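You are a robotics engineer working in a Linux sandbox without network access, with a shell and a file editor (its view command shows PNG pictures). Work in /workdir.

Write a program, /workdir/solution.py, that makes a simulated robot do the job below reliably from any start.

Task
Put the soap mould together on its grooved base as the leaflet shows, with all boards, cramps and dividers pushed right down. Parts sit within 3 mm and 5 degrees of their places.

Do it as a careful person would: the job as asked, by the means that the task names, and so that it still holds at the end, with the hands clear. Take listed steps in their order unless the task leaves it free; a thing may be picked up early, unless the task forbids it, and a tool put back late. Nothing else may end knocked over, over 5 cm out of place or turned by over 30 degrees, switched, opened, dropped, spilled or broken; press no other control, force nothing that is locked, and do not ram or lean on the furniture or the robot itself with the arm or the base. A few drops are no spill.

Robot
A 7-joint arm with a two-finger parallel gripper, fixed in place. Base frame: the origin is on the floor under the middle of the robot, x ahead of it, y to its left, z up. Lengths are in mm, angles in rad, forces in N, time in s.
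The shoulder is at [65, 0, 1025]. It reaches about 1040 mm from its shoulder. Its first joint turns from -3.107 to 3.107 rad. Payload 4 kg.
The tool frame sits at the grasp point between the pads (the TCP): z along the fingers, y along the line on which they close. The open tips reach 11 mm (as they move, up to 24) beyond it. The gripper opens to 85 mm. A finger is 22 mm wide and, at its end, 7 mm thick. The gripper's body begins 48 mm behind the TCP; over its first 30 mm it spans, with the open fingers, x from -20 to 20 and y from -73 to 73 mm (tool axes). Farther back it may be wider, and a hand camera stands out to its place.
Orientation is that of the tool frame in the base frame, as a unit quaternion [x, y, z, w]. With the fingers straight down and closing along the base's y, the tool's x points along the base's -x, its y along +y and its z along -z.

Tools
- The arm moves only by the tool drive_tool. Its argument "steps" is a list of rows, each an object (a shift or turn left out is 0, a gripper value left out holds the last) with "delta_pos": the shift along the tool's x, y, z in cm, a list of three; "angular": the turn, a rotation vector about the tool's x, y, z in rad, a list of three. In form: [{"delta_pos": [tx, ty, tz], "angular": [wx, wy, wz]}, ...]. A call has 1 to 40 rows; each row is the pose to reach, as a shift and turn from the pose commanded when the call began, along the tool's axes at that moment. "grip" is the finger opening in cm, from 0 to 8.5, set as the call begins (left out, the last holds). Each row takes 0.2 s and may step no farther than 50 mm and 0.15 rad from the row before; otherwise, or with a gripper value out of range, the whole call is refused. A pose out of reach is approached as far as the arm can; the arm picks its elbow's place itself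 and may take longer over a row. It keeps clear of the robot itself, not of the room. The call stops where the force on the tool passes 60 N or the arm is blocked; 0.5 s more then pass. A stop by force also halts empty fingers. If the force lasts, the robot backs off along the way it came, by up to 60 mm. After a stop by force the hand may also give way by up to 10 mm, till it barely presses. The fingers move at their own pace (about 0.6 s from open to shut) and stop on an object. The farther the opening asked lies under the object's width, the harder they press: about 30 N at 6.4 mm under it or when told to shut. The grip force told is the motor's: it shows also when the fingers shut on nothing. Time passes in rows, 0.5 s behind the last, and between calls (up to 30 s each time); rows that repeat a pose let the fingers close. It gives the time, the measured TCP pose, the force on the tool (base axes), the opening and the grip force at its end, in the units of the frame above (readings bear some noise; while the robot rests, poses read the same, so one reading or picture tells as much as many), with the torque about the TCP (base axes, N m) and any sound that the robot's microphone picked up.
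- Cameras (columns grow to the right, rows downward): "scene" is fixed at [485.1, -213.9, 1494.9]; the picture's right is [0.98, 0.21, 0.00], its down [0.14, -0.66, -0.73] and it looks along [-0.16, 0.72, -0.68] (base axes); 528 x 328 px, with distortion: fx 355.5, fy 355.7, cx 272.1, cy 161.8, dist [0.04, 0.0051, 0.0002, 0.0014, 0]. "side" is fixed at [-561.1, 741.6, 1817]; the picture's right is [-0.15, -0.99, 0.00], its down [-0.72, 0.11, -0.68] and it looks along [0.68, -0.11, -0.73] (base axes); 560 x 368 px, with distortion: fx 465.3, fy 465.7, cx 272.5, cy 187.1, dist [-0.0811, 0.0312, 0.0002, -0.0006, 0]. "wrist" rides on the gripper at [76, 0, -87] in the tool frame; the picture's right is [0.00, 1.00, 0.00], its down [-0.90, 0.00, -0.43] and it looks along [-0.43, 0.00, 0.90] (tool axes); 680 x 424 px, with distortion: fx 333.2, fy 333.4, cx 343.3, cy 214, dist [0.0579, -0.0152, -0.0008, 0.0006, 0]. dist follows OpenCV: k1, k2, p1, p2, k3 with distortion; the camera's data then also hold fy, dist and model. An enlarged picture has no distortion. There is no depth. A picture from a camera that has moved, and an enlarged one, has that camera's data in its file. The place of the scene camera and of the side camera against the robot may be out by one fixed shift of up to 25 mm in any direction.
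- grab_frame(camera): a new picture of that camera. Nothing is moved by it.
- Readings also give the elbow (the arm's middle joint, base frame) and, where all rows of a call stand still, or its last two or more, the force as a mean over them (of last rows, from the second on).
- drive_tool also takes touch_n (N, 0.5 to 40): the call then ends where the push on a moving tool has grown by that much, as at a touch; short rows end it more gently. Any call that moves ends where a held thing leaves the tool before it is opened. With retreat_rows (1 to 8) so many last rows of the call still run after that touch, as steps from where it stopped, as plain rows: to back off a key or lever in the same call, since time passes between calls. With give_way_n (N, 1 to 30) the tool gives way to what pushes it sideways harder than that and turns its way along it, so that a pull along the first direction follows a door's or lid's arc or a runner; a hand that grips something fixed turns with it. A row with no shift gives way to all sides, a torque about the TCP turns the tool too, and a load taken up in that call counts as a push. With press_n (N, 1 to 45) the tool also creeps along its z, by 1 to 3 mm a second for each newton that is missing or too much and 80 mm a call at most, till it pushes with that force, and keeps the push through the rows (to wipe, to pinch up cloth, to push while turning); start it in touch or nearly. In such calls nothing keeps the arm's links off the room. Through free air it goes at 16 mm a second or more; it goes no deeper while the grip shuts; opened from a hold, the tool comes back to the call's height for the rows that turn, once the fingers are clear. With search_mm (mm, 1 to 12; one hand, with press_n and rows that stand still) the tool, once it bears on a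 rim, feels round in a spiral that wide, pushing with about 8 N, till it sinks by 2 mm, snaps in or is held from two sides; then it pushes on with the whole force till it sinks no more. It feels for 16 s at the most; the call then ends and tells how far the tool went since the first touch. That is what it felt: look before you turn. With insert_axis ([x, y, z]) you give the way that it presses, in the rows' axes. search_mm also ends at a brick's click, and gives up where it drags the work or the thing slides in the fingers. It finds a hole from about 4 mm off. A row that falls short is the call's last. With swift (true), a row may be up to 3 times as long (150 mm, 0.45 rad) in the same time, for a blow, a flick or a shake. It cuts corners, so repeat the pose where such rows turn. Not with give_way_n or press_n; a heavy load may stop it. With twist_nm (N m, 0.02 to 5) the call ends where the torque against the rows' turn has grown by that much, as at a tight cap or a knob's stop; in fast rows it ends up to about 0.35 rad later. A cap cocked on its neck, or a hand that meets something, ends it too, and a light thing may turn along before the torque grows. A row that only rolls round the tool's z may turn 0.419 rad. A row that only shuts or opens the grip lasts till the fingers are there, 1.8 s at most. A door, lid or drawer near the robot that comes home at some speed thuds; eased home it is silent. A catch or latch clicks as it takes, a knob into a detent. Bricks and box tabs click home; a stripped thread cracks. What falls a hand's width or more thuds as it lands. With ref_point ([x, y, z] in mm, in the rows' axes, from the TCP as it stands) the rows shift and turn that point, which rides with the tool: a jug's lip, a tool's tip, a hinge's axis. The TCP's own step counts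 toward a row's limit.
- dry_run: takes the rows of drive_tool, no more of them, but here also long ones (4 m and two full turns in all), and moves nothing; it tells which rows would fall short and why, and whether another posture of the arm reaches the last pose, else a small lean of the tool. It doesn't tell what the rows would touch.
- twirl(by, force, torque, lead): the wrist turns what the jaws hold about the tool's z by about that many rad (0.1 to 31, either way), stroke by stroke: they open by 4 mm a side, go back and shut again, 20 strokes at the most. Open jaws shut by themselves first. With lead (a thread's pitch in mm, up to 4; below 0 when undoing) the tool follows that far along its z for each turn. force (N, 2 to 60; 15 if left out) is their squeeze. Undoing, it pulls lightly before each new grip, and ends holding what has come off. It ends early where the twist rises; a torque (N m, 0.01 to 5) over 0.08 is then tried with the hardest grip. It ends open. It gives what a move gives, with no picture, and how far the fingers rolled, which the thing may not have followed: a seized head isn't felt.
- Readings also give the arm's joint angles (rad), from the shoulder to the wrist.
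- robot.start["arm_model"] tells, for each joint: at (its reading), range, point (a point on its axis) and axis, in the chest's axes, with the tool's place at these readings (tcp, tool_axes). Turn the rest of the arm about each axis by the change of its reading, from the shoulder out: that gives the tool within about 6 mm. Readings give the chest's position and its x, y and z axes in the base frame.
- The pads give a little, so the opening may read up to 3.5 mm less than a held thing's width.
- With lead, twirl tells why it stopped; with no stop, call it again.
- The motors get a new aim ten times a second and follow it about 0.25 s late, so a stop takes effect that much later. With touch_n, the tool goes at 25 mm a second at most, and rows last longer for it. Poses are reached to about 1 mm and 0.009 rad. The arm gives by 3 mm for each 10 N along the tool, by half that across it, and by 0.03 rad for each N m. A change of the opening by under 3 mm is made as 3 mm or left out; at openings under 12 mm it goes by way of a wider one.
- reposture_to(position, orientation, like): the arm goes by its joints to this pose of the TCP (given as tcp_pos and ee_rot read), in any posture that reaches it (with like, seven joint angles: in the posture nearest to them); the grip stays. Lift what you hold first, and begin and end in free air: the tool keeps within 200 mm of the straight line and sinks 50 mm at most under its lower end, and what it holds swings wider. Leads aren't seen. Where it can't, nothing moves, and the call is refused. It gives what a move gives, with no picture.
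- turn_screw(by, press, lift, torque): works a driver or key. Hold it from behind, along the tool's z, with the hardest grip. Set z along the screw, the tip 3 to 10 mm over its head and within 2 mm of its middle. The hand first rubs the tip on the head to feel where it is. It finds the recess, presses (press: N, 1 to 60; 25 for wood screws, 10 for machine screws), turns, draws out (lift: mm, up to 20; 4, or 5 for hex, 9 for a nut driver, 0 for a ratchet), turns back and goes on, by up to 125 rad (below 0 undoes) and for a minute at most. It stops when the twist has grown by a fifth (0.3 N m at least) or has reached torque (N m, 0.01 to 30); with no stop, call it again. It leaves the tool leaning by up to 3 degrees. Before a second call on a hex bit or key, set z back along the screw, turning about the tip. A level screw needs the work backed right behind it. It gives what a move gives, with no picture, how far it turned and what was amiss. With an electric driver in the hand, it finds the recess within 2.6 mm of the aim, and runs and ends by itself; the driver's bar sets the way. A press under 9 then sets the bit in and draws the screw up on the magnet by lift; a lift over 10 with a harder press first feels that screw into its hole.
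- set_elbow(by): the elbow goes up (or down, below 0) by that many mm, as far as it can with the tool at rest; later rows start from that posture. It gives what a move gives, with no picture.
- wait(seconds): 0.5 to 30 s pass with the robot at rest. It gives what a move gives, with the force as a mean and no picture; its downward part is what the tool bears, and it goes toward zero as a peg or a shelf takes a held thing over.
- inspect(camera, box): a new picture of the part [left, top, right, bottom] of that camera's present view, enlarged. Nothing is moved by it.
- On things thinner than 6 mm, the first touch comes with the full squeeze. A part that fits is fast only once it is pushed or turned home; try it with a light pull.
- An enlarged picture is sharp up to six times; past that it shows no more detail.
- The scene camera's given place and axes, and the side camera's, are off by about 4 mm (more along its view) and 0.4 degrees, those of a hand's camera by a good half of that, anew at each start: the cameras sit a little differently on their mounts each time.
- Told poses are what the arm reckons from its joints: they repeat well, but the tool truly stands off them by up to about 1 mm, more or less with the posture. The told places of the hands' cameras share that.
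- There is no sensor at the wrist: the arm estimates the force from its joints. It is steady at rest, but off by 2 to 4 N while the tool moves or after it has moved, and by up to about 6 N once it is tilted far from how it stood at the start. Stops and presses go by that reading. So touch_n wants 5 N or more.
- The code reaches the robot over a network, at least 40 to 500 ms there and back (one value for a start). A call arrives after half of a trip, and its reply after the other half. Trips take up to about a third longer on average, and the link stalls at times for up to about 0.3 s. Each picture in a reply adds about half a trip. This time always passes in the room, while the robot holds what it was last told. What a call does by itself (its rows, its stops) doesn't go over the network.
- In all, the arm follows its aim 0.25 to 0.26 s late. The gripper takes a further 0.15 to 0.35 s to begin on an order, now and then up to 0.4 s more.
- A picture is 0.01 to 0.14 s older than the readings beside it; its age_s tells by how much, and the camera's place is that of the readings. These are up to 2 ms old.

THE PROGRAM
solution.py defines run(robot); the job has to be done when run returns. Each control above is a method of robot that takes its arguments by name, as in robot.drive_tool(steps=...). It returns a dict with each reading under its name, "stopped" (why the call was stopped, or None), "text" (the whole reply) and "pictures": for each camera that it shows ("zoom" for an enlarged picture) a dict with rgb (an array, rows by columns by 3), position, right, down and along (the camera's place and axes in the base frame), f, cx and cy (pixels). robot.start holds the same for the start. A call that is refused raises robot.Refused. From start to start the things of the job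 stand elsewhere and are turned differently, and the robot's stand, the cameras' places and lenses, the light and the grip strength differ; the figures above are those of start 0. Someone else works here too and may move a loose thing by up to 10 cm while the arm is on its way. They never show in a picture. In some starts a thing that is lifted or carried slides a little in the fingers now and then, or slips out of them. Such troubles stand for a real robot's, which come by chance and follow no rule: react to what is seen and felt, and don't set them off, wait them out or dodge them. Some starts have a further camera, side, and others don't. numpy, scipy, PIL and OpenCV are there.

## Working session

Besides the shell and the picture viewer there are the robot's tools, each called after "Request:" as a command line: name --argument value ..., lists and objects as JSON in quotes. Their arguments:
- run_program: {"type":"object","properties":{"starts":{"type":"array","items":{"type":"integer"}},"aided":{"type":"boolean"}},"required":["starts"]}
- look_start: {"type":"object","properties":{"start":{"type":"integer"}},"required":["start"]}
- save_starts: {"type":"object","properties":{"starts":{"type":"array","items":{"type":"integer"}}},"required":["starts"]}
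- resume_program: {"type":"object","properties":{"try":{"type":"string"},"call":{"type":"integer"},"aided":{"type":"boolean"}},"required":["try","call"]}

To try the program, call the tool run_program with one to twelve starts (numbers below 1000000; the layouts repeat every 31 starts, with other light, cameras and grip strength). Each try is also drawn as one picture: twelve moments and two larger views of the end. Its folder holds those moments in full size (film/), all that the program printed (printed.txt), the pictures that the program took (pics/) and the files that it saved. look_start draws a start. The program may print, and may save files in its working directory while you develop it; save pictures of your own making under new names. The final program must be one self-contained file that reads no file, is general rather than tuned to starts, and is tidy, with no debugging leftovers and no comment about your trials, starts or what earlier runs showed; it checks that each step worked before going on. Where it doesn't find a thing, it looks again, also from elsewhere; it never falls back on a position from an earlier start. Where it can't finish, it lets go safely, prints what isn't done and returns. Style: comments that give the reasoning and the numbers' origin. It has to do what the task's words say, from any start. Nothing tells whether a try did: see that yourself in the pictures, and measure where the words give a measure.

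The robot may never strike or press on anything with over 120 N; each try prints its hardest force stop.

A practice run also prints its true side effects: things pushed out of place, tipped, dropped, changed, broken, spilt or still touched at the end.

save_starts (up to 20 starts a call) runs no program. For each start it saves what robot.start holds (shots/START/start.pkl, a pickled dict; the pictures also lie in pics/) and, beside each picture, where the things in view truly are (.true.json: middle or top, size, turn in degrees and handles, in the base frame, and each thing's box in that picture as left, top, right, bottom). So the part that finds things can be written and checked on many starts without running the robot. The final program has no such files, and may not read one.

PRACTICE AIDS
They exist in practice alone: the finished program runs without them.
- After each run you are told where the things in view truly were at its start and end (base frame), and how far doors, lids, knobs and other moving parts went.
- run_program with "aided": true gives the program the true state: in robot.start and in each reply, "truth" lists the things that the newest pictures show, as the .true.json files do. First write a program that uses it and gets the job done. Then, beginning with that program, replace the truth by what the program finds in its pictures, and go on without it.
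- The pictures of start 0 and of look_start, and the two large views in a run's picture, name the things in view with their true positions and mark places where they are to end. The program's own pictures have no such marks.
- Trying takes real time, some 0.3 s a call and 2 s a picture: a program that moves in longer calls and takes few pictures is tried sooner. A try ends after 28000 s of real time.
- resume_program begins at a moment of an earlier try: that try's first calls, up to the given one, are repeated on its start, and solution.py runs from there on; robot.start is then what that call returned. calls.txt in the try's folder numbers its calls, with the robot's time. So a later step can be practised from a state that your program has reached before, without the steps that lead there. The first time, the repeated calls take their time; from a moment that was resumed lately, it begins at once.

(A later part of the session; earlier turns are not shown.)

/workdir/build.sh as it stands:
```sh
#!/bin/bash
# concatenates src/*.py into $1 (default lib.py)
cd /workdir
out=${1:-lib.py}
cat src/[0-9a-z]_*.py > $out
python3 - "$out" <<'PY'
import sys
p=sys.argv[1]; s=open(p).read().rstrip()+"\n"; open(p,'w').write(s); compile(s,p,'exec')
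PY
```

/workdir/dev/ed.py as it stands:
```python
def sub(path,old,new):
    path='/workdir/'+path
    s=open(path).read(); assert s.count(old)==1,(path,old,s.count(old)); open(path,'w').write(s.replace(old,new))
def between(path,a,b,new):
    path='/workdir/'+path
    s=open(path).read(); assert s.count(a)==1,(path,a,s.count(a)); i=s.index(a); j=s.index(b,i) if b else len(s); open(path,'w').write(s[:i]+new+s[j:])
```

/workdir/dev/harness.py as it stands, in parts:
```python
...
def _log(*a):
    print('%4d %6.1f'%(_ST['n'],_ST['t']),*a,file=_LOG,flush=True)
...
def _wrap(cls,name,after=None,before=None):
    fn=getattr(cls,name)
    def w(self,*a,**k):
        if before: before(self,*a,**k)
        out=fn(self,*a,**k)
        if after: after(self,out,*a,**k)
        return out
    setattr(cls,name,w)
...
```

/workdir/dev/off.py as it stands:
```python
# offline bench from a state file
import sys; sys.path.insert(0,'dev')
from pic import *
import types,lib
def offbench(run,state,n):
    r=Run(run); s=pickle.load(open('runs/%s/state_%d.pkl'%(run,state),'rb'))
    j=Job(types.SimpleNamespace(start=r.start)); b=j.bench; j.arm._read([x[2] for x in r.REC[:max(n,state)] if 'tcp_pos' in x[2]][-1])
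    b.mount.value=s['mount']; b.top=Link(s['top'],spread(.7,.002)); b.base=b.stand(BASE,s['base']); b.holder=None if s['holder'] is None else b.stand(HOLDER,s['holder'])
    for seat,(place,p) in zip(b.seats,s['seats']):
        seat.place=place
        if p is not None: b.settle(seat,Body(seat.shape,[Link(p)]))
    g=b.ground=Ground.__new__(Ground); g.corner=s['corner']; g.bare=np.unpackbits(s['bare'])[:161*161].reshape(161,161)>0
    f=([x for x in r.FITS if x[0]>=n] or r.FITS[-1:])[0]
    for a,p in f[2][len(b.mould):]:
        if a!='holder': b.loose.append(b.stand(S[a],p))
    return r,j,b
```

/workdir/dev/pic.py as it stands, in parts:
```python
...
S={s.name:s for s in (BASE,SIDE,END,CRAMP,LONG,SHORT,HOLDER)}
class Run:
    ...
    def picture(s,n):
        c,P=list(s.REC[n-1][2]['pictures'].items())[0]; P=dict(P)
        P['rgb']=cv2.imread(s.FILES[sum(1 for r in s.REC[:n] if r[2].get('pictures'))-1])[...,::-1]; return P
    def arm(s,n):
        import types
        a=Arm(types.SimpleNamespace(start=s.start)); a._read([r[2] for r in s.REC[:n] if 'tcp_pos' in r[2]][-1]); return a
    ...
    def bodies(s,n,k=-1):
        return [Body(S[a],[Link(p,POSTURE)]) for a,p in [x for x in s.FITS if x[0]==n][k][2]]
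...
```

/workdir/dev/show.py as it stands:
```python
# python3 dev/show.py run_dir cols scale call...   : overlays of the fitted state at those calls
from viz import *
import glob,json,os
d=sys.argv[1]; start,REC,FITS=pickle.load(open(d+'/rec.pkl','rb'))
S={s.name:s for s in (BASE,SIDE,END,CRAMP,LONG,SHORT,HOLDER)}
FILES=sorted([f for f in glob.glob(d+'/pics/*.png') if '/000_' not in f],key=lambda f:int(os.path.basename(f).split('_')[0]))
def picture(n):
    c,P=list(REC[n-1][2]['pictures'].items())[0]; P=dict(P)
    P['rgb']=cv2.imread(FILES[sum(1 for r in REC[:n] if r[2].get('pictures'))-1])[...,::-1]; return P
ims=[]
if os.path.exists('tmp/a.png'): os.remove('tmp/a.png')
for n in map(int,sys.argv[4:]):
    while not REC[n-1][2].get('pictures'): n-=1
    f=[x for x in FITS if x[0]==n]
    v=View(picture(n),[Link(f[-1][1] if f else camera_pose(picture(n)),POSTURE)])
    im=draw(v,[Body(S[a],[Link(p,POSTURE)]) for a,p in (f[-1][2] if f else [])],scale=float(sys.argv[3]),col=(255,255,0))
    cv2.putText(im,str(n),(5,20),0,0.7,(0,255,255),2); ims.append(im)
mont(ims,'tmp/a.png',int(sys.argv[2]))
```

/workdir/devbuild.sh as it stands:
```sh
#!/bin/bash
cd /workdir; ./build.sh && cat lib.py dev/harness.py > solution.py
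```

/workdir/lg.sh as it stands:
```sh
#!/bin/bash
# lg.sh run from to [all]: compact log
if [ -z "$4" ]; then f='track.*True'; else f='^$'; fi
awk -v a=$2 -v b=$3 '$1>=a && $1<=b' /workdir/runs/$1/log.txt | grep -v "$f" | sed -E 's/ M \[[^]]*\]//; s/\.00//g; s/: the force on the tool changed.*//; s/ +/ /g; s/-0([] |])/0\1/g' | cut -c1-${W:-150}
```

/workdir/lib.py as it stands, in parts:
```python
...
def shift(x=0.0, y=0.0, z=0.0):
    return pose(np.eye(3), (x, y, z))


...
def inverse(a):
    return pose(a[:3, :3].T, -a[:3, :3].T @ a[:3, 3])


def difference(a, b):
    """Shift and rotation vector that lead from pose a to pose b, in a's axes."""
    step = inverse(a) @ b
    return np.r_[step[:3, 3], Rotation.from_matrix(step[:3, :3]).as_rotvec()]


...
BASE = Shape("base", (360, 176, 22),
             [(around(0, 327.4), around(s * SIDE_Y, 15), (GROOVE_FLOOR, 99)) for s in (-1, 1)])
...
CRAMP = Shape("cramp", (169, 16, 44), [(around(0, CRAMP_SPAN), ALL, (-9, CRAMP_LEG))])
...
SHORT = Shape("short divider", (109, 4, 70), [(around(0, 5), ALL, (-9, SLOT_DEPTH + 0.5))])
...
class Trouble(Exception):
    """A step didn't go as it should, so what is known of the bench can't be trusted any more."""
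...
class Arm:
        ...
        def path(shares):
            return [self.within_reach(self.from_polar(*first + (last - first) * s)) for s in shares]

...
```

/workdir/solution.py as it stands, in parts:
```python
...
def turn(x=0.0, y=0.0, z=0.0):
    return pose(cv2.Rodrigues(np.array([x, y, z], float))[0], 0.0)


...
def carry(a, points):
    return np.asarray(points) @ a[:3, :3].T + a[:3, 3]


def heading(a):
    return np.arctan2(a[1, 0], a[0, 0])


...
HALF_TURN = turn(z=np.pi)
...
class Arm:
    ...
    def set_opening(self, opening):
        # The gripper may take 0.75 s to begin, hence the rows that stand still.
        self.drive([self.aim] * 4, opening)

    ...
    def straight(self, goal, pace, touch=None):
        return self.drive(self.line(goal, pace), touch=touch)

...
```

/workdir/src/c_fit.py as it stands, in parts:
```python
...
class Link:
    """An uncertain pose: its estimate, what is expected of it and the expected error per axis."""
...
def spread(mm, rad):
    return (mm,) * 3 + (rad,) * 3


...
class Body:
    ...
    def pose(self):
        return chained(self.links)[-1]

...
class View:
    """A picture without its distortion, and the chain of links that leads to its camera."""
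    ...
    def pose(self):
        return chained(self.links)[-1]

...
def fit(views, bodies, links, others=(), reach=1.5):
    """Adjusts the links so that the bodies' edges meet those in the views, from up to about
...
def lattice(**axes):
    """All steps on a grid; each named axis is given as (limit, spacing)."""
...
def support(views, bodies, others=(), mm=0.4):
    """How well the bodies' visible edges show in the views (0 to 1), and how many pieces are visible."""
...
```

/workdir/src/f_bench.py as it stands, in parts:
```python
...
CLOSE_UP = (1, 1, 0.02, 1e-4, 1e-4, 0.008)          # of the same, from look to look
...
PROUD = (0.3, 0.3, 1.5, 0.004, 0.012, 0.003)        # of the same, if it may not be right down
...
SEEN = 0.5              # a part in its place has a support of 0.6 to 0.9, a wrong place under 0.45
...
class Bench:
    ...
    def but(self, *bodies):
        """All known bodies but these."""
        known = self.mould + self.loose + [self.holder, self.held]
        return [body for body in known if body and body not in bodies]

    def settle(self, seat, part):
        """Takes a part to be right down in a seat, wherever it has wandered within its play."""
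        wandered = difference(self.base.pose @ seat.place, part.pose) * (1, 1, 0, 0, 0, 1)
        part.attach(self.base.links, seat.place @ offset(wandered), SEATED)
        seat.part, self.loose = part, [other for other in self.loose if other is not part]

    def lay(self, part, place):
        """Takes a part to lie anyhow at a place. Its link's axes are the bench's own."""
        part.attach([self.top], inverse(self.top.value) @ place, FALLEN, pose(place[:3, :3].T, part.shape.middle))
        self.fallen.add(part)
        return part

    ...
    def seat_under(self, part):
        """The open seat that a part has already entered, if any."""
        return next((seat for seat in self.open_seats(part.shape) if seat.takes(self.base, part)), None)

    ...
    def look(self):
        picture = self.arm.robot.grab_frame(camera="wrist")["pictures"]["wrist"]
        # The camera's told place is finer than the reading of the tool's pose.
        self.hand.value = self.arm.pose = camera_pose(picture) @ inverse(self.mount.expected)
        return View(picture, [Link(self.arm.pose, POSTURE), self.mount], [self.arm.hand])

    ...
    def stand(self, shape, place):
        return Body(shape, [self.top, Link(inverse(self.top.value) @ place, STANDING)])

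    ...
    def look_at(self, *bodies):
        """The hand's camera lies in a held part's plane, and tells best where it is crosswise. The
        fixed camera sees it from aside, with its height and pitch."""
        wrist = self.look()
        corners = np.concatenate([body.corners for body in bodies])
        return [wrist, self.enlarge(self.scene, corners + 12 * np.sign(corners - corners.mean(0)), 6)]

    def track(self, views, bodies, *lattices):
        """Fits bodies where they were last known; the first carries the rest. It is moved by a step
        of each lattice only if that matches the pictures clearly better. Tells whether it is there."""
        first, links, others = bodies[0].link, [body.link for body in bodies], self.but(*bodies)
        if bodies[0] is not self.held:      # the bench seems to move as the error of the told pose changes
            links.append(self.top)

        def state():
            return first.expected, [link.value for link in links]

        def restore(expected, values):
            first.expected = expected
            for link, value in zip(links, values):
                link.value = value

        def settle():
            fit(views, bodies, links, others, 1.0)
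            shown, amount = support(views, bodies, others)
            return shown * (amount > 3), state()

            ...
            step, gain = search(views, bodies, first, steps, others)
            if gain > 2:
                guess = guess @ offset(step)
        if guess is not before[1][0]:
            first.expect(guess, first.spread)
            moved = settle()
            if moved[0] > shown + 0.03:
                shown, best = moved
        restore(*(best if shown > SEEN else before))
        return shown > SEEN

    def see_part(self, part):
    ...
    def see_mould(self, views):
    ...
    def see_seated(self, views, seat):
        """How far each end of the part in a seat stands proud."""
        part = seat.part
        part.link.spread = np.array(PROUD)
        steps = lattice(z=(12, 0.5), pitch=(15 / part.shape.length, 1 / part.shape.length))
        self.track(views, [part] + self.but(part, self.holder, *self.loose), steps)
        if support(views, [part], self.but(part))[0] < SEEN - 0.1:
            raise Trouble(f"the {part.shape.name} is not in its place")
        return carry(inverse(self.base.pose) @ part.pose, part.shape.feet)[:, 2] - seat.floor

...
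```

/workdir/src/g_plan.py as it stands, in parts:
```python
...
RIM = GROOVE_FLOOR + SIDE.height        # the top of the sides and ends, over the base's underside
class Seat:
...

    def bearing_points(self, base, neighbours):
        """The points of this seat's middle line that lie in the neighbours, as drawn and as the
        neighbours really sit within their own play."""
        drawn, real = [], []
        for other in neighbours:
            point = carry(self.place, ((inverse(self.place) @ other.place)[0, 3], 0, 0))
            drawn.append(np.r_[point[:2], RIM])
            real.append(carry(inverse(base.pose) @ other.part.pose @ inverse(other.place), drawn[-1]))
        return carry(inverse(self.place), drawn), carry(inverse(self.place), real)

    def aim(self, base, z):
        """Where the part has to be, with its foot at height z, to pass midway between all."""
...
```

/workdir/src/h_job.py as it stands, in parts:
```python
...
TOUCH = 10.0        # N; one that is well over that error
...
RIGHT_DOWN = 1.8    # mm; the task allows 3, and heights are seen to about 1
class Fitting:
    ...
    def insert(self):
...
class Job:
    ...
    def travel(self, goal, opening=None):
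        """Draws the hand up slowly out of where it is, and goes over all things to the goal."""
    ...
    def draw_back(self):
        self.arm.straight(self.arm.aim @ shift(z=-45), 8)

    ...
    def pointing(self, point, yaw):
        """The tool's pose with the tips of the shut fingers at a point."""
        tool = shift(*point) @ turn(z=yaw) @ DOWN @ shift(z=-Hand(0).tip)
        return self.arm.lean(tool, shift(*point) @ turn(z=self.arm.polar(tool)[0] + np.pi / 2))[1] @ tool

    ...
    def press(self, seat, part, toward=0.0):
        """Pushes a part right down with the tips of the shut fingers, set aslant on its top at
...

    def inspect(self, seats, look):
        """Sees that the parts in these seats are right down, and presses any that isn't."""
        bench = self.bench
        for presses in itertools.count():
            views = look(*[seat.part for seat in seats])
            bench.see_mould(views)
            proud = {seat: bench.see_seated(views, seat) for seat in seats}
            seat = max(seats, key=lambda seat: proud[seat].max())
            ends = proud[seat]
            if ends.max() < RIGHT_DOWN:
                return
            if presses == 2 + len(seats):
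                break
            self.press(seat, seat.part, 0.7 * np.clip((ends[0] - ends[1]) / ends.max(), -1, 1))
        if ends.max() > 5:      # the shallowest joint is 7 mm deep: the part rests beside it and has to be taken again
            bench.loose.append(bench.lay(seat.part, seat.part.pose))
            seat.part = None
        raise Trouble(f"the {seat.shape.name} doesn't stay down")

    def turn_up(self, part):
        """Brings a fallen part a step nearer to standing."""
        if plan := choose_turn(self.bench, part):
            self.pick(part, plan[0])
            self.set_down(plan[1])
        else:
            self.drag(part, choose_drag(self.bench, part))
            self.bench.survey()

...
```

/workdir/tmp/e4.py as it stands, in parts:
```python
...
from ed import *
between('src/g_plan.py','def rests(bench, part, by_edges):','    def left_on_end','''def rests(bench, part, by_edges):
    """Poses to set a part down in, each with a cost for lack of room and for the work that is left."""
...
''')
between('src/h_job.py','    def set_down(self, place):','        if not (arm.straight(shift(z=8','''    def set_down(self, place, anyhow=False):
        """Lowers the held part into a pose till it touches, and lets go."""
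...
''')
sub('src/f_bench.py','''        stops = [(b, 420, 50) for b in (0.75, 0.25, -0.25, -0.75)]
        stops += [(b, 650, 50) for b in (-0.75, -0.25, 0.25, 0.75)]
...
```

```bash
cd /workdir && W=140 ./lg.sh 045_start156 372 392 ; W=170 ./lg.sh 045_start156 393 495 | grep -E "PICK|SURVEY|proud|EXAM|TROUB"; W=140 ./lg.sh 045_start156 500 519; W=140 ./lg.sh 045_start156 536 581
```

```text
 373 566.1 sunk 69 x -0.2 y -0.0 0.4 z 0.4 0.4 F [-0.1 0.6 5.2] lag 2.9 
 374 568.7 drive [0.03 -0.06 9.36|0 0 0]x3 {'touch_n': 25.0} F [0.4 -0.2 4.4] w 4.0 
 376 568.7 sunk 60 x 0.5 y -0.4 -0.0 z 0.7 0.2 F [-0.2 0.4 4.4] lag 3.1 
 376 568.7 lined 60 x 0.3 y -0.4 -0.0 z 0.2 -0.2
 377 571.2 drive [0.03 -0.07 11.46|0 0 0]x3 {'touch_n': 25.0} F [1.2 0.8 5.7] w 4.0 
 379 571.2 sunk 49 x 0.6 y 0.3 0.7 z -0.5 -1.2 F [-1.4 0.2 5.7] lag 1.9 
 380 573.4 drive [-0.01 0.01 -1.93|0 0 0]x1 F [1.8 0.9 1.5] w 4.0 
 382 575.8 drive [0 0 0|0 0 0]x4 {'grip': 1.6} F [-0.9 -0.6 -0.1] w 15.9 
 382 575.8 let go, up [04 0.01 1. ] low 47.9
 383 577.4 drive [-0.10 0.23 -35.10|0 0 0]x4 F [-0.9 -0.1 -0.6] w 15.9 
 384 579.8 drive [1.99 0.96 0.95|6 4 -498]x8 {'grip': 0.0} F [-1.3 1.2 0.3] w 0.0 
 385 583.7 drive [0 0 71.87|0 0 0]x15 {'touch_n': 40} F [-1.9 -0.7 2.7] w 0.0 stopped in row 15
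 386 585.5 drive [-1.44 -0.93 -68|4 1 -5]x5 F [-0.7 0.5 -0.5] w 0.0 
 388 585.5 TROUBLE the short divider is not in its place
 388 585.5 CAUGHT Trouble the short divider is not in its place
 389 588.3 drive [0 0 0|0 0 0]x3 F [-0.7 0.4 -0.4] w 0.0 
 390 590.4 drive [0 0 -45|0 0 0]x6 F [-1.1 1.1 -0.8] w 0.0 
 391 592.2 drive [-1.06 -0.85 -66.30|2 4 -4]x5 F [-0.4 1.0 0.2] w 0.0 
 392 595.9 drive [-205.25 -357.70 -30.39|127 428 -565]x14 F [0.8 2.5 -0.1] w 0.0 
 407 618.5 SURVEY level 749.8 mount [2.80 -0.81 -1.74|-1 -1 0] [('base', [440.0, 414.0, 750.0], 128), ('short divider', [676.0, 120.0, 758.0], -119), ('short divider', [6
 407 618.5 PICK short divider [676.0 120.3 757.8] x 0 pitch 0.15 depth 25 roll 0
 468 690.3 proud short divider [0.7 0.5] 0.64 
 468 690.3 PICK short divider [636.5 142.1 757.2] x 0 pitch -0.15 depth 25 roll 0
 501 729.0 drive [0.39 0.36 -0.36|-2 -10 0]x1 F [-1.2 2.0 2.0] w 4.0 
 502 729.0 lined 81 x -0.1 y -0.4 -0.5 z -0.4 -0.7
 503 730.9 drive [1.83 -0.04 11.24|0 0 0]x3 {'touch_n': 25.0} F [-1.9 1.1 4.1] w 4.0 
 505 730.9 sunk 69 x 0.4 y 0.5 0.5 z 0.5 -0.2 F [0.9 -2.0 4.1] lag 1.8 
 506 733.5 drive [1.46 -0.03 9.01|0 0 0]x3 {'touch_n': 25.0} F [-0.1 0.7 3.5] w 4.0 
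 508 733.5 sunk 60 x 0.3 y 1.1 1.5 z 0.4 -0.6 F [-0.3 -0.6 3.5] lag 1.6 
 509 735.7 drive [-0.55 -0.75 0.04|8 9 -5]x1 F [-0.1 0.2 1.9] w 4.0 
 512 737.9 drive [-0.58 -1.26 -0.58|-4 -3 2]x1 F [1.2 -2.0 1.8] w 4.0 
 514 739.4 drive [-0.06 0.36 -0.37|10 1 -2]x1 F [1.6 -1.5 -1.2] w 4.0 
 515 739.4 lined 60 x 0.3 y 0.2 0.3 z -1.6 -1.3
 515 739.4 TROUBLE the short divider has slid too deep between the fingers
 515 739.4 CAUGHT Trouble the short divider has slid too deep between the fingers
 516 741.4 drive [0 0 0|0 0 0]x3 F [1.6 -1.4 -1.2] w 4.0 
 519 744.6 drive [0 0 0|0 0 0]x4 {'grip': 1.6} F [-0.9 -0.2 -0.1] w 15.9 
 519 744.6 let go, up [-03 -07 1. ] low 58.2
 536 774.7 drive [-71.82 -311.63 -34.14|215 0 -451]x11 F [-1.2 1.1 0.2] w 15.9 
 538 781.6 drive [-252.46 217.24 -9.07|-206 0 432]x12 F [-1.5 3.1 0.5] w 15.9 
 541 785.0 drive [-44.84 210.14 -21.40|-200 0 418]x8 F [-1.2 1.5 0.1] w 15.9 
 544 785.0 EXAMINE short divider True [438.0 414.2 843.5] up [-0.01 0. 1. ] miss None
 544 785.0 SURVEY level 749.8 mount [2.80 -0.81 -1.74|-1 -1 0] [('base', [440.0, 414.0, 750.0], 128), ('short divider', [438.0, 414.0, 809.0
 544 785.0 PICK short divider [437.8 414.1 808.5] x 0 pitch -0.15 depth 25 roll 0
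 545 790.1 drive [12.91 0 -27.08|0 0 0]x6 F [-0.9 0.8 -0.2] w 15.9 
 546 793.0 drive [58.55 -128.50 60.68|9 -601 -57]x10 {'grip': 1.5} F [-0.2 -0.2 -0.8] w 15.9 
 549 795.9 drive [9.52 -0.10 64.35|1 0 -1]x5 F [-0.9 0.1 -0.3] w 15.9 
 552 799.5 drive [5.06 0.08 32.41|-2 0 1]x9 {'touch_n': 10.0} F [0.2 1.0 -0.8] w 15.9 
 555 802.6 drive [0 0 0|0 0 0]x4 {'grip': 0.0} F [0.3 0.9 -0.8] w 4.0 
 557 802.6 PUT short divider [0.0 0.0 22.0]
 560 805.9 drive [-0.09 -0.14 -0.07|0 12 -2]x1 F [0.2 1.1 -0.7] w 4.0 
 562 805.9 lined 59 x -0.1 y 0.2 0.1 z 0.7 0.1
 563 808.5 drive [1.42 0.01 9.83|0 0 0]x3 {'touch_n': 25.0} F [-0.8 -0.3 2.0] w 4.0 
 565 808.5 sunk 49 x -0.3 y -0.4 -0.2 z 1.4 1.6 F [-0.8 0.3 2.0] lag 1.4 
 567 812.2 drive [0 0 0|0 0 0]x4 {'grip': 1.6} F [0.2 -0.1 -0.3] w 15.9 
 567 812.2 let go, up [-01 02 1. ] low 50.3
 568 813.8 drive [-5.64 -0.03 -38.94|0 0 0]x4 F [-0.7 1.2 -1.2] w 15.9 
 569 816.2 drive [-2.88 0.91 1.26|-37 141 -499]x8 {'grip': 0.0} F [-1.0 1.3 0.8] w 0.0 
 570 820.1 drive [0 0 74.25|0 0 0]x15 {'touch_n': 40} F [-2.0 -1.0 2.8] w 0.0 stopped in row 15
 571 821.9 drive [0.16 0.51 -70.55|1 -2 -2]x5 F [-1.6 1.7 -0.7] w 0.0 
 573 821.9 proud short divider [-1.1 -0.3] 0.74 
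 574 825.4 drive [-61.61 -135.19 -38.75|-22 445 97]x7 F [-0.9 2.5 0.1] w 0.0 
 577 828.9 drive [-44.55 210.58 -21.58|-200 0 418]x8 F [-1.7 1.2 1.0] w 0.0 
 580 828.9 proud long side [-0.3 -0.4] 0.86 
 580 828.9 proud long side [-0.1 -0.5] 0.82 
 580 828.9 proud short end [-0.1 -0.2] 0.86 
 580 828.9 proud short end [0.6 0.1] 0.86 
 580 828.9 proud cramp [0.6 0.4] 0.86 
 580 828.9 proud cramp [-0.4 -0.7] 0.72 
 580 828.9 proud long divider [-0.7 0.0] 0.92 
 580 828.9 proud short divider [0.0 0.5] 0.75 
 580 828.9 proud short divider [0.1 -0.1] 0.77 
 580 828.9 proud short divider [0.3 0.4] 0.76 
 581 834.8 drive [43.47 0.27 -89.39|3 -1 -3]x6 F [-1.6 1.0 0.3] w 0.0 
```

```bash
cd /workdir && cat dev/pic.py; cat runs/04[0345]_*/log.txt | grep " proud " | awk '{print $NF, $4,$5}' | sed 's/\[.*//' | sort -n | head -12 | tr '\n' ';'; cat runs/04[0345]_*/log.txt | grep -c " proud "
```

```text
from viz import *
import glob,os
S={s.name:s for s in (BASE,SIDE,END,CRAMP,LONG,SHORT,HOLDER)}
class Run:
    def __init__(s,d):
        s.d='runs/'+d; s.start,s.REC,s.FITS=pickle.load(open(s.d+'/rec.pkl','rb'))
        s.FILES=sorted([f for f in glob.glob(s.d+'/pics/*.png') if '/000_' not in f],key=lambda f:int(os.path.basename(f).split('_')[0]))
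    def picture(s,n):
        c,P=list(s.REC[n-1][2]['pictures'].items())[0]; P=dict(P)
        P['rgb']=cv2.imread(s.FILES[sum(1 for r in s.REC[:n] if r[2].get('pictures'))-1])[...,::-1]; return P
    def arm(s,n):
        import types
        a=Arm(types.SimpleNamespace(start=s.start)); a._read([r[2] for r in s.REC[:n] if 'tcp_pos' in r[2]][-1]); return a
    def view(s,n):
        f=[x for x in s.FITS if x[0]==n]; a=s.arm(n); P=s.picture(n)
        return View(P,[Link(f[-1][1] if f else camera_pose(P),POSTURE)],a.limbs if s.REC[n-1][1]['camera']=='scene' else [a.hand])
    def bodies(s,n,k=-1):
        return [Body(S[a],[Link(p,POSTURE)]) for a,p in [x for x in s.FITS if x[0]==n][k][2]]
    def truth(s,n): return [(t['name'],np.round(t['centre'],1)) for t in s.REC[n-1][2].get('truth') or []]
0.49 cramp ;0.50 cramp ;0.51 cramp ;0.51 cramp ;0.51 short divider;0.51 short divider;0.52 cramp ;0.52 cramp ;0.52 cramp ;0.54 short divider;0.57 cramp ;0.57 cramp ;932
```

```bash
cd /workdir && cat > tmp/e.py <<'EOF'
import sys; sys.path.insert(0,'/workdir/dev')
from ed import *
F='src/f_bench.py'; H='src/h_job.py'; G='src/g_plan.py'
sub(F,'''    def track(self, views, bodies, *lattices):
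        """Fits bodies where they were last known; the first carries the rest. It is moved by a step
        of each lattice only if that matches the pictures clearly better. Tells whether it is there."""
        first, links, others = bodies[0].link, [body.link for body in bodies], self.but(*bodies)
''','''    def track(self, views, bodies, *lattices, beside=(), least=SEEN):
        """Fits bodies where they were last known, and tells whether they are there; those `beside` them
        are fitted along as a reference. The first body carries the rest. It is moved by a step of each
        lattice only if that matches the pictures clearly better."""
        fitted = [*bodies, *beside]
        first, links, others = bodies[0].link, [body.link for body in fitted], self.but(*bodies)
''')
sub(F,'''            fit(views, bodies, links, others, 1.0)
            shown, amount''','''            fit(views, fitted, links, self.but(*fitted), 1.0)
            shown, amount''')
sub(F,'''        restore(*(best if shown > SEEN else before))
        return shown > SEEN
''','''        restore(*(best if shown > least else before))
        return shown > least
''')
between(F,'''        """How far each end of the part in a seat stands proud."""''','''            raise Trouble(f"the {part.shape.name} is not in its place")''',
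'''        """How far each end of the part in a seat stands proud. Its neighbours shade its edges."""
        part, angles = seat.part, np.divide((15, 1), seat.shape.length)
        part.link.spread = np.array(PROUD)
        steps = lattice(z=(12, 0.5), pitch=angles, yaw=angles * (seat.shape is SHORT, 1))
        beside = [body for body in self.mould if body is not part]
        if not self.track(views, [part], steps[steps[:, 2] > -2], beside=beside, least=SEEN - 0.1):
''')
EOF
python3 tmp/e.py && ./build.sh && cat > dev/reproud.py <<'EOF'
import sys; sys.path.insert(0,'dev')
from off import *
import re,time
def rebuild(r,n,k=0):
    j=Job(types.SimpleNamespace(start=r.start)); b=j.bench
    f=[x for x in r.FITS if x[0]==n][k][2]
    b.top=Link(shift(*f[0][1][:3,3]),spread(.7,.002)); b.base=b.stand(BASE,f[0][1]); b.base.link.spread=np.array(CLOSE_UP)
    for a,p in f[1:]:
        body=b.stand(S[a],p)
        if a=='holder': b.holder=body; continue
        b.loose.append(body); seat=b.seat_under(body)
        if seat: b.settle(seat,body)
    m=2 if r.REC[n-2][0]=='grab_frame' else 3
    calls=[n-1,n] if m==2 else [i for i in range(n-9,n+1) if r.REC[i-1][0]=='inspect'][-3:]
    views=[]
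    for i,c in enumerate(calls):
        P=[x for x in r.FITS if x[0]==n-m+1+i][k][1]; a=r.arm(c); sc=r.REC[c-1][1]['camera']=='scene'
        views.append(View(r.picture(c),[b.top,Link(inverse(b.top.value)@P)] if sc else [Link(P)],a.limbs if sc else [a.hand]))
    return b,views
if __name__=='__main__':
  for d in sorted(sum((glob.glob('runs/'+p) for p in sys.argv[1:]),[])):
    r=Run(d[5:]); L=[l for l in open(d+'/log.txt') if ' proud ' in l or 'TROUBLE' in l and 'not in its place' in l]; seen=set(); worst=0; yw=0; t=time.time()
    for n in sorted({int(l[:4]) for l in L}):
        b,views=rebuild(r,n); ids=[i for i,s in enumerate(b.seats) if s.part]
        for i in (ids if len(views)==3 else [i for i in ids if i not in seen]):
            s=b.seats[i]
            try: e=b.see_seated(views,s)
            except Trouble as x: print('  ',n,x); continue
            y=np.degrees(difference(b.base.pose@s.place,s.part.pose)[5]); worst=max(worst,e.max()); yw=max(yw,abs(y))
            if e.max()>1.5 or abs(y)>1.3: print('  ',n,s.shape.name,e.round(1),'yaw %.1f'%y,'%.2f'%support(views,[s.part],b.but(s.part))[0])
        seen=set(ids)
    print(d[5:],'%.1f %.1f %.0fs'%(worst,yw,time.time()-t),flush=True)
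EOF
(python3 dev/reproud.py '045_*' '040_*' > tmp/r1.txt 2>&1 & python3 dev/reproud.py '044_*' '043_*' > tmp/r2.txt 2>&1; wait); cat tmp/r1.txt tmp/r2.txt | sed 's/_start/_/' | tr '\n' '|'
```

```text
040_100 1.0 0.4 5s|040_101 0.9 0.6 5s|   398 short divider [ 0.2 -1.6] yaw -2.3 0.70|   475 short divider [-0.1  0.2] yaw -1.7 0.76|040_102 0.8 2.3 5s|040_103 1.0 0.3 4s|040_104 1.2 1.2 4s|   209 cramp [-0.2  1.6] yaw 0.2 0.67|040_105 1.6 0.5 5s|   474 short divider [0.3 0.1] yaw -1.7 0.77|040_106 1.0 1.7 5s|040_107 1.0 0.6 4s|040_108 1.0 0.5 4s|040_109 1.1 0.5 5s|   190 cramp [ 1.7 -0. ] yaw -0.3 0.55|040_110 1.7 0.4 1s|040_111 1.2 0.3 3s|045_154 1.3 0.4 5s|   591 short divider [0.2 0.1] yaw -1.6 0.69|045_155 1.4 1.6 5s|   388 short divider [ 0.  -1.7] yaw -3.1 0.72|   580 short divider [0.2 0.3] yaw -3.0 0.76|045_156 0.9 3.1 4s|045_157 1.3 0.8 4s|045_158 0.7 0.6 4s|045_159 0.7 0.5 4s|045_160 0.8 0.3 4s|   528 short divider [0.1 0.4] yaw -1.5 0.73|045_161 1.1 1.5 4s|045_162 1.1 0.6 7s|045_163 1.1 0.6 4s|045_164 1.0 0.5 7s|045_165 0.9 0.2 2s|043_130 1.1 0.4 3s|043_131 0.8 0.3 4s|043_132 0.9 0.4 4s|043_133 0.9 0.5 2s|043_134 1.1 0.5 4s|043_135 1.1 0.3 4s|043_136 1.4 0.7 4s|043_137 0.7 0.4 5s|043_138 1.2 0.3 5s|043_139 1.0 0.9 4s|043_140 1.2 0.3 5s|043_141 0.8 0.6 4s|044_142 0.7 0.5 3s|044_143 0.8 0.2 1s|044_144 0.9 0.4 6s|044_145 0.9 0.3 6s|044_146 1.2 0.5 5s|044_147 0.8 0.4 5s|044_148 1.1 0.9 5s|044_149 1.0 0.5 4s|044_150 1.1 0.6 3s|044_151 0.9 1.1 7s|044_152 1.0 0.5 3s|044_153 1.0 0.7 8s|
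```

```bash
cd /workdir && cat > tmp/e.py <<'EOF'
import sys; sys.path.insert(0,'/workdir/dev')
from ed import *
F='src/f_bench.py'; H='src/h_job.py'; G='src/g_plan.py'
between(F,'''        """How far each end of the part in a seat stands proud. Its''','''            raise Trouble(f"the {part.shape.name} is not in its place")''',
'''        """How far each end of the part in a seat stands proud. In its neighbours' shade it shows more faintly."""
        part, angles = seat.part, np.divide((15, 1), seat.shape.length)
        part.link.spread = np.array(PROUD)
        steps = lattice(z=(7, 0.5), pitch=angles, yaw=angles if seat.shape is SHORT else (0, 1)) + (0, 0, 5, 0, 0, 0)
        beside = [body for body in self.mould if body is not part]
        if not self.track(views, [part], steps, beside=beside, least=SEEN - 0.1):
''')
sub(G,'''    def bearing_points(self''','''    def askew(self, base):
        """Whether its part is turned by over 2 of the 5 degrees allowed. Only a short divider is free to."""
        return self.shape is SHORT and abs(difference(base.pose @ self.place, self.part.pose)[5]) > np.radians(2)

    def bearing_points(self''')
between(H,'''    def inspect(self, seats, look):''','''    def turn_up(''','''    def square_up(self, seat):
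        """Pinches the top of a short divider, midway between the long one and the nearer side,
        which swivels it square in its slot."""
        arm, bench = self.arm, self.bench

        def tool(z):
            place = seat.aim(bench.base, z)
            place = max(place, place @ HALF_TURN, key=lambda way: np.cos(heading(way) - bench.bearing))
            return self.pointing(carry(place, (-SHORT.length / 4, 0, 0)), heading(place))

        opening = 25        # enough for one that is turned by 10 degrees
        self.travel(tool(RIM + 30), opening)
        bench.see_mould(bench.look_at(seat.part))
        if not arm.straight(tool(RIM + 4), 4, TOUCH):
            arm.set_opening(0)
            arm.set_opening(opening)
        self.draw_back()

    def inspect(self, seats, look):
        """Sees that the parts in these seats are right down and square, and mends any that isn't."""
        bench = self.bench
        for tries in itertools.count():
            views = look(*[seat.part for seat in seats])
            bench.see_mould(views)
            proud = {seat: bench.see_seated(views, seat) for seat in seats}
            amiss = [seat for seat in seats if proud[seat].max() > RIGHT_DOWN or seat.askew(bench.base)]
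            if not amiss:
                return
            seat = max(amiss, key=lambda seat: proud[seat].max())
            ends = proud[seat]
            if tries == 3 + len(seats):
                break
            if ends.max() > RIGHT_DOWN:
                self.press(seat, seat.part, 0.7 * np.clip((ends[0] - ends[1]) / ends.max(), -1, 1))
            else:
                self.square_up(seat)
        if ends.max() > 5:      # the shallowest joint is 7 mm deep: the part rests beside it and has to be taken again
            bench.loose.append(bench.lay(seat.part, seat.part.pose))
            seat.part = None
        raise Trouble(f"the {seat.shape.name} doesn't stay in its place")

''')
EOF
python3 tmp/e.py && cat >> dev/harness.py <<'EOF'
def _yaw(b,s): return np.degrees(difference(b.base.pose@s.place,s.part.pose)[5])
_wrap(Job,'square_up',None,lambda j,s:_log('SQUARE %.1f'%_yaw(j.bench,s)) or _ST.setdefault('troubles',[]).append('%d:square %.1f'%(_ST['n'],_yaw(j.bench,s))))
_wrap(Bench,'see_seated',lambda b,out,v,s:s.shape is SHORT and _log(' yaw %.1f'%_yaw(b,s)))
EOF
cat > dev/twist.py <<'EOF'

# ---- practice only: twists each short divider after its first press
_rng=np.random.default_rng(); _TW=set()
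def _twist(j,out,seat,*a):
    if seat.shape is not SHORT or seat in _TW: return
    _TW.add(seat); a=_rng.choice([-1,1])*_rng.uniform(0.05,0.16); aim=seat.aim
    _log('TWIST %.1f'%np.degrees(a)); _ST.setdefault('troubles',[]).append('TWIST %.1f'%np.degrees(a))
    seat.aim=lambda base,z:aim(base,z)@turn(z=a)
    try: j.square_up(seat)
    finally: del seat.aim
_wrap(Job,'press',_twist)
EOF
./devbuild.sh && cat dev/twist.py >> solution.py
```

```text
(no output)
```

Request:
run_program --starts '[186,187,192,193]'

```text
start 186: the program ran to its end; ended at 633 s after 630 calls; force stops 0; side effects: none; picture: runs/046_start186/film.png
truly, at the start (base frame, mm): grooved mould base middle [446.0, 563.0, 742.0], turned -46.0 degrees; long mould side middle [242.0, 668.0, 762.0], turned 53.0 degrees; short mould end middle [53.0, 782.0, 758.0], turned 26.0 degrees; dark wooden cramp middle [412.0, 373.0, 753.0], turned 66.0 degrees; long mould side middle [187.0, 683.0, 762.0], turned 49.0 degrees; short mould end middle [97.0, 676.0, 758.0], turned -35.0 degrees; dark wooden cramp middle [271.0, 522.0, 753.0], turned 44.0 degrees; long white divider middle [594.0, 336.0, 774.0], turned 32.0 degrees; short white divider middle [618.0, 298.0, 774.0], turned -58.0 degrees; short white divider middle [641.0, 260.0, 774.0], turned -58.0 degrees; short white divider middle [665.0, 221.0, 774.0], turned -58.0 degrees
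truly, at the end (base frame, mm): grooved mould base middle [446.0, 564.0, 742.0], turned -46.0 degrees; long mould side middle [402.0, 520.0, 777.0], turned -46.0 degrees; short mould end middle [360.0, 652.0, 781.0], turned -46.0 degrees; dark wooden cramp middle [549.0, 458.0, 798.0], turned -46.0 degrees; long mould side middle [491.0, 607.0, 777.0], turned 134.0 degrees; short mould end middle [532.0, 476.0, 781.0], turned 134.0 degrees; dark wooden cramp middle [344.0, 669.0, 798.0], turned 134.0 degrees; long white divider middle [446.0, 564.0, 788.0], turned -46.0 degrees; short white divider middle [487.0, 522.0, 788.0], turned -46.0 degrees; short white divider middle [405.0, 606.0, 788.0], turned -46.0 degrees; short white divider middle [446.0, 564.0, 788.0], turned -46.0 degrees; divider holder middle [630.0, 279.0, 746.0], turned -58.0 degrees
real 795 s ['51:ng side@15', '346:divider@69', 'TWIST -5.2', '379:square 0.3', '389:square -5.5', '432:divider@69', 'TWIST -8.6', '467:square -0.1', '477:square -8.2', '544:divider@69', '562:divider@69', 'TWIST 7.0', '590:square -0.1', '600:square 7.3', '618:proud cramp']

start 187: the program ran to its end; ended at 11394 s after 5676 calls; force stops 0; side effects: none; picture: runs/046_start187/film.png
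truly, at the start (base frame, mm): grooved mould base middle [440.0, 413.0, 748.0], turned -52.0 degrees; long mould side middle [268.0, 551.0, 768.0], turned 42.0 degrees; short mould end middle [117.0, 669.0, 765.0], turned 151.0 degrees; dark wooden cramp middle [398.0, 257.0, 759.0], turned 40.0 degrees; long mould side middle [230.0, 599.0, 768.0], turned 39.0 degrees; short mould end middle [274.0, 785.0, 765.0], turned 174.0 degrees; dark wooden cramp middle [229.0, 369.0, 759.0], turned 55.0 degrees; long white divider middle [597.0, 164.0, 780.0], turned 61.0 degrees; short white divider middle [636.0, 142.0, 780.0], turned -29.0 degrees; short white divider middle [676.0, 121.0, 780.0], turned -29.0 degrees; short white divider middle [715.0, 99.0, 780.0], turned -29.0 degrees
truly, at the end (base frame, mm): grooved mould base middle [438.0, 417.0, 748.0], turned -52.0 degrees; long mould side middle [487.0, 456.0, 783.0], turned 128.0 degrees; short mould end middle [363.0, 516.0, 787.0], turned -52.0 degrees; dark wooden cramp middle [528.0, 302.0, 804.0], turned 128.0 degrees; long mould side middle [389.0, 380.0, 783.0], turned -52.0 degrees; short mould end middle [514.0, 321.0, 787.0], turned 128.0 degrees; dark wooden cramp middle [348.0, 534.0, 804.0], turned -52.0 degrees; long white divider middle [438.0, 420.0, 794.0], turned 128.0 degrees; short white divider middle [637.0, 142.0, 780.0], turned -29.0 degrees; short white divider middle [676.0, 121.0, 780.0], turned -29.0 degrees; short white divider middle [474.0, 373.0, 794.0], turned 119.0 degrees; divider holder middle [656.0, 131.0, 752.0], turned -29.0 degrees
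rag', '638:drag', '667:drag', '696:drag', '725:drag', '754:drag', '783:drag', '812:drag', '841:drag', '870:drag', "899:a short divider can't be set up", '925:drag', '954:drag', '983:drag', '1012:drag', '1041:drag', '1071:drag', '1100:drag', '1129:drag', '1158:drag', '1187:drag', '1216:drag', '1245:drag', '1274:drag', '1303:drag', '1332:drag', "1361:a short divider can't be set up", '1387:drag', '1416:drag', '1445:drag', '1474:drag', '1503:drag', '1532:drag', '1561:drag', '1590:drag', '1619:drag', '1648:drag', '1678:drag', '1707:drag', '1736:drag', '1765:drag', '1794:drag', "1823:a short divider can't be set up", '1849:drag', '1878:drag', '1907:drag', '1936:drag', '1965:drag', '1994:drag', '2023:drag', '2052:drag', '2081:drag', '2110:drag', '2139:drag', '2168:drag', '2197:drag', '2226:drag', '2255:drag', "2284:a short divider can't be set up", '2310:drag', '2339:drag', '2368:drag', '2397:drag', '2426:drag', '2455:drag', '2504:drag', '2533:drag', '2562:drag', '2611:drag', '2640:drag', '2669:drag', '2698:drag', '2727:drag', '2776:drag', "2805:a short divider can't be set up", '2831:drag', '2860:drag', '2889:drag', '2918:drag', '2947:drag', '2976:drag', '3005:drag', '3034:drag', '3063:drag', '3092:drag', '3121:drag', '3150:drag', '3179:drag', '3208:drag', '3237:drag', "3266:a short divider can't be set up", '3292:drag', '3321:drag', '3350:drag', '3379:drag', '3408:drag', '3437:drag', '3486:drag', '3515:drag', '3544:drag', '3573:drag', '3602:drag', '3631:drag', '3660:drag', '3689:drag', '3718:drag', "3747:a short divider can't be set up", '3773:drag', '3802:drag', '3831:drag', '3860:drag', '3889:drag', '3918:drag', '3947:drag', '3976:drag', '4005:drag', '4034:drag', '4063:drag', '4092:drag', '4121:drag', '4170:drag', '4199:drag', "4228:a short divider can't be set up", '4274:drag',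 '4303:drag', '4332:drag', '4362:drag', '4391:drag', '4420:drag', '4449:drag', '4478:drag', '4507:drag', '4536:drag', '4565:drag', '4594:drag', '4623:drag', '4652:drag', '4681:drag', "4710:a short divider can't be set up", '4736:drag', '4765:drag', '4814:drag', '4843:drag', '4872:drag', '4901:drag', '4930:drag', '4959:drag', '4988:drag', '5017:drag', '5046:drag', '5075:drag', '5104:drag', '5133:drag', '5162:drag', "5191:a short divider can't be set up", '5217:drag', '5246:drag', '5275:drag', '5304:drag', '5333:drag', '5362:drag', '5391:drag', '5420:drag', '5449:drag', '5478:drag', '5507:drag', '5537:drag', '5566:drag', '5595:drag', '5624:drag', "5673:a short divider can't be set up"]

start 192: the program ran to its end; ended at 807 s after 725 calls; force stops 0; side effects: none; picture: runs/046_start192/film.png
truly, at the start (base frame, mm): grooved mould base middle [660.0, 180.0, 756.0], turned -87.0 degrees; long mould side middle [650.0, 414.0, 776.0], turned 9.0 degrees; short mould end middle [478.0, 542.0, 773.0], turned 158.0 degrees; dark wooden cramp middle [503.0, 173.0, 767.0], turned 2.0 degrees; long mould side middle [654.0, 468.0, 776.0], turned 7.0 degrees; short mould end middle [634.0, 628.0, 773.0], turned 111.0 degrees; dark wooden cramp middle [532.0, 277.0, 767.0], turned 5.0 degrees; long white divider middle [676.0, -59.0, 788.0], turned 20.0 degrees; short white divider middle [692.0, -101.0, 788.0], turned -70.0 degrees; short white divider middle [707.0, -143.0, 788.0], turned -70.0 degrees; short white divider middle [723.0, -185.0, 788.0], turned -70.0 degrees
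truly, at the end (base frame, mm): grooved mould base middle [660.0, 180.0, 756.0], turned -87.0 degrees; long mould side middle [722.0, 183.0, 791.0], turned 93.0 degrees; short mould end middle [654.0, 303.0, 795.0], turned -87.0 degrees; dark wooden cramp middle [668.0, 33.0, 813.0], turned 93.0 degrees; long mould side middle [599.0, 177.0, 791.0], turned -87.0 degrees; short mould end middle [667.0, 58.0, 795.0], turned 93.0 degrees; dark wooden cramp middle [653.0, 327.0, 813.0], turned 93.0 degrees; long white divider middle [661.0, 180.0, 802.0], turned 93.0 degrees; short white divider middle [664.0, 121.0, 802.0], turned 93.0 degrees; short white divider middle [661.0, 180.0, 802.0], turned 93.0 degrees; short white divider middle [658.0, 239.0, 802.0], turned 93.0 degrees; divider holder middle [699.0, -122.0, 760.0], turned -70.0 degrees
real 945 s ['78:row 8: held thing left tool; commanded p', '117:down0', '144:down2', '413:divider@69', '434:divider@69', '474:divider@49', 'TWIST -8.9', '510:square -0.0', '520:square -8.2', 'TWIST 5.3', '595:square 0.3', '605:square 5.5', 'TWIST 5.0', '685:square 0.2', '695:square 5.3', '713:proud cramp']

start 193: the program ran to its end; ended at 676 s after 555 calls; force stops 0; side effects: none; picture: runs/046_start193/film.png
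truly, at the start (base frame, mm): grooved mould base middle [454.0, 560.0, 743.0], turned 141.0 degrees; long mould side middle [253.0, 703.0, 763.0], turned 47.0 degrees; short mould end middle [14.0, 694.0, 759.0], turned 41.0 degrees; dark wooden cramp middle [383.0, 371.0, 754.0], turned 4.0 degrees; long mould side middle [223.0, 734.0, 763.0], turned 46.0 degrees; short mould end middle [137.0, 821.0, 759.0], turned -70.0 degrees; dark wooden cramp middle [261.0, 488.0, 754.0], turned -101.0 degrees; long white divider middle [559.0, 312.0, 775.0], turned 65.0 degrees; short white divider middle [600.0, 294.0, 775.0], turned -25.0 degrees; short white divider middle [641.0, 275.0, 775.0], turned -25.0 degrees; short white divider middle [682.0, 256.0, 775.0], turned -25.0 degrees; divider holder middle [621.0, 284.0, 747.0], turned -25.0 degrees
truly, at the end (base frame, mm): grooved mould base middle [454.0, 560.0, 743.0], turned 141.0 degrees; long mould side middle [414.0, 513.0, 778.0], turned -39.0 degrees; short mould end middle [550.0, 484.0, 781.0], turned 141.0 degrees; dark wooden cramp middle [340.0, 654.0, 799.0], turned -39.0 degrees; long mould side middle [493.0, 609.0, 778.0], turned 141.0 degrees; short mould end middle [359.0, 639.0, 781.0], turned -39.0 degrees; dark wooden cramp middle [567.0, 468.0, 799.0], turned 141.0 degrees; long white divider middle [454.0, 561.0, 789.0], turned -39.0 degrees; short white divider middle [408.0, 598.0, 789.0], turned -39.0 degrees; short white divider middle [454.0, 561.0, 789.0], turned -39.0 degrees; short white divider middle [500.0, 524.0, 789.0], turned 141.0 degrees; divider holder middle [620.0, 285.0, 747.0], turned -25.0 degrees
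real 768 s ['93:ng side@15', '338:divider@69', 'TWIST 3.9', '384:square -0.1', '394:square 3.8', 'TWIST -6.5', '456:square -0.1', '466:square -7.0', 'TWIST -7.3', '526:square -0.1', '536:square -7.4']
```

```bash
cd /workdir && W=150 ./lg.sh 046_start187 330 560 | grep -E "PICK|proud|EXAM|TROUB|TWIST|SQUARE|DRAG|yaw" | head -30; W=150 ./lg.sh 046_start187 388 440 all | grep -E "track" | tail -4; grep -h "proud cramp" runs/046_start186/log.txt runs/046_start192/log.txt; ls runs/046_start187/state_* | head -3
```

```text
 350 540.6 proud cramp [1.1 -0.3] 0.62 
 350 540.6 PICK long divider [596.2 163.7 744.1] x 0 pitch 0 depth 28 roll 0
 381 579.7 proud long divider [-0.2 0.1] 0.87 
 381 579.7 PICK short divider [714.6 98.1 744.7] x 0 pitch 0.15 depth 25 roll 0
 428 642.2 TWIST 5.7
 428 642.2 SQUARE 0.1
 438 656.4 TROUBLE the short divider is not in its place
 464 701.4 EXAMINE short divider True [475.0 367.7 793.5] up [ 0. -0.01 -1. ] miss None
 464 701.4 DRAG [475.0 367.7 793.5] [20.5 -21.9 0.0]
 493 760.1 EXAMINE short divider True [476.5 366.2 793.8] up [ 0. 0. -1.] miss None
 493 760.1 DRAG [476.5 366.2 793.8] [-9.9 17.4 0.0]
 522 817.8 EXAMINE short divider True [475.2 367.8 793.7] up [ 0. -0.01 -1. ] miss None
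 522 817.8 DRAG [475.2 367.8 793.7] [-56.9 69.7 0.0]
 551 877.0 EXAMINE short divider True [474.8 368.7 793.6] up [ 0. -0.01 -1. ] miss None
 551 877.0 DRAG [474.8 368.7 793.6] [-28.0 41.4 0.0]
 421 628.5 track base True 0.75/147 0.75/110 [0.10 -0.14 0|0 0 0] top[0.50 -0.34 0.54|0 2 0]
 432 647.3 track base True 0.75/159 0.75/151 [-0.05 0.14 0|0 0 0] top[0.50 -0.41 0.40|-1 2 1]
 438 656.4 track base True 0.71/168 0.69/163 [0.13 0.19 0|0 0 1] top[0.80 -0.30 0.40|0 1 1]
 438 656.4 track short divider False 0.23/21 0.31/27 [0 0 0|0 0 0] top[0.80 -0.30 0.40|0 1 1]
 230  269.6  proud cramp [-0.6 0.0] 0.66 
 268  309.0  proud cramp [1.4 0.1] 0.60 
 618  613.2  proud cramp [0.6 0.3] 0.81 
 618  613.2  proud cramp [4.2 -0.4] 0.72 
 629  629.1  proud cramp [0.5 0.1] 0.80 
 629  629.1  proud cramp [-0.2 0.1] 0.77 
 302  420.4  proud cramp [0.0 0.8] 0.73 
 345  462.1  proud cramp [-0.5 0.7] 0.69 
 713  787.9  proud cramp [-0.5 3.0] 0.70 
 713  787.9  proud cramp [0.4 0.6] 0.73 
 724  803.4  proud cramp [0.1 0.9] 0.87 
 724  803.4  proud cramp [0.4 0.6] 0.74 
runs/046_start187/state_1017.pkl
runs/046_start187/state_1046.pkl
runs/046_start187/state_105.pkl
```

```bash
cd /workdir && cat > dev/creep.py <<'EOF'
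import sys; sys.path.insert(0,'dev')
from reproud import *
for run in sys.argv[1:]:
    r=Run(run); ns=sorted({x[0] for x in r.FITS if r.REC[x[0]-1][0]=='inspect' and r.REC[x[0]-1][1]['camera']=='scene'}); print(run)
    for n in ns:
        try: b,views=rebuild(r,n,-1)
        except Exception: continue
        out=[]
        for s in b.seats:
            if s.shape is CRAMP and s.part:
                am=support(views[-1:],[s.part],b.but(s.part))[1]
                try: e=b.see_seated(views,s); out.append('%.0f,%.0f'%tuple(e) if am>10 else '-')
                except Trouble: out.append('?')
        if out and set(out)!={'-'}: print('%d:'%n+'/'.join(out).replace('-0','0'),end=' ')
    print()
EOF
python3 dev/creep.py 046_start186 046_start192; python3 dev/creep.py 042_start128 | cut -c1-330;  python3 dev/show.py runs/046_start187 2 1 437 438
```

```text
046_start186
206:? 209:11,12 212:11,12 230:-1,0 240:? 243:? 246:? 253:?/? 256:11,10/? 259:11,11/? 268:1,0/? 278:?/0,1 281:?/0,0 284:0,0/-1,0 293:0,0/-1,0 296:0,0/-1,0 303:0,0/-1,0 313:?/1,1 316:-/0,0 319:-/0,0 326:-/0,0 329:-/0,0 332:-/0,0 335:-/0,0 346:-/0,0 350:-/0,0 357:-/1,0 360:-/1,0 363:?/1,0 366:?/1,0 369:?/1,0 372:?/1,0 383:?/1,0 389:-/1,0 393:?/0,0 399:?/0,0 409:?/? 412:-/0,0 415:-/0,0 418:-/0,0 421:-/0,0 424:-/0,0 427:-/0,0 432:-/0,0 436:-/0,0 441:-/0,0 444:-/0,0 447:-/0,0 450:-/1,0 453:-/1,-1 460:-/1,0 497:?/1,0 500:-/0,0 503:-/1,0 544:0,0/- 548:-1,0/- 559:0,0/- 562:0,0/- 566:0,0/- 571:1,0/- 574:1,0/- 577:0,0/? 580:0,0/? 583:0,1/? 594:0,0/? 600:0,1/- 604:0,0/? 610:0,0/? 618:1,0/4,0 629:1,0/0,0 
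046_start192
278:? 281:11,12 284:11,10 302:0,1 312:? 315:? 318:? 323:?/? 326:10,12/? 329:11,12/? 345:0,1/? 355:?/1,0 358:0,0/? 361:0,0/0,0 368:0,0/0,0 375:0,0/0,0 386:?/? 389:0,0/- 392:0,0/- 397:0,0/- 403:-/0,0 406:-/0,0 413:-/0,0 417:-/0,0 428:-/0,0 431:-/0,0 434:-/0,1 438:-/0,0 443:-/0,0 446:-/0,0 449:-/0,0 452:?/0,1 463:-/0,0 474:-/0,0 478:-/0,0 489:-/0,0 500:-/0,0 503:-/0,1 514:?/1,0 520:-/1,0 524:?/1,0 530:?/1,0 540:?/? 543:0,7/- 546:-1,7/- 555:-1,7/- 558:-1,7/- 561:-1,7/- 564:-1,7/- 575:-1,7/- 582:-1,7/- 585:-1,7/- 588:0,7/- 599:1,7/0,0 605:0,7/0,0 609:0,7/1,0 615:-1,7/0,0 625:?/? 628:0,7/- 631:-1,7/- 636:-1,7/- 639:0,7/- 642:-1,7/- 645:-1,7/- 656:-1,7/? 659:-1,7/? 662:-2,7/? 673:-2,7/? 678:-1,7/? 689:-2,8/? 695:-2,8/- 699:-2,7/? 705:-2,8/? 713:0,0/0,1 724:0,1/0,1 
042_start128
175:? 178:9,10 181:11,11 195:2,0 205:1,2 208:? 211:? 222:? 225:?/? 228:?/11,11 231:?/11,12 244:?/1,0 254:?/1,-1 257:?/- 262:?/? 265:?/? 307:? 345:10,-2/? 348:9,-1/? 351:10,-2/? 354:9,-2/? 356:10,-1/? 359:17,7/? 401:9,7/? 404:9,7/? 407:9,6/? 410:9,6/? 412:9,7/? 415:12,8/? 418:10,10/? 428:6,6/? 433:6,6/? 438:6,7/? 478:5,6/? 481:5,
```

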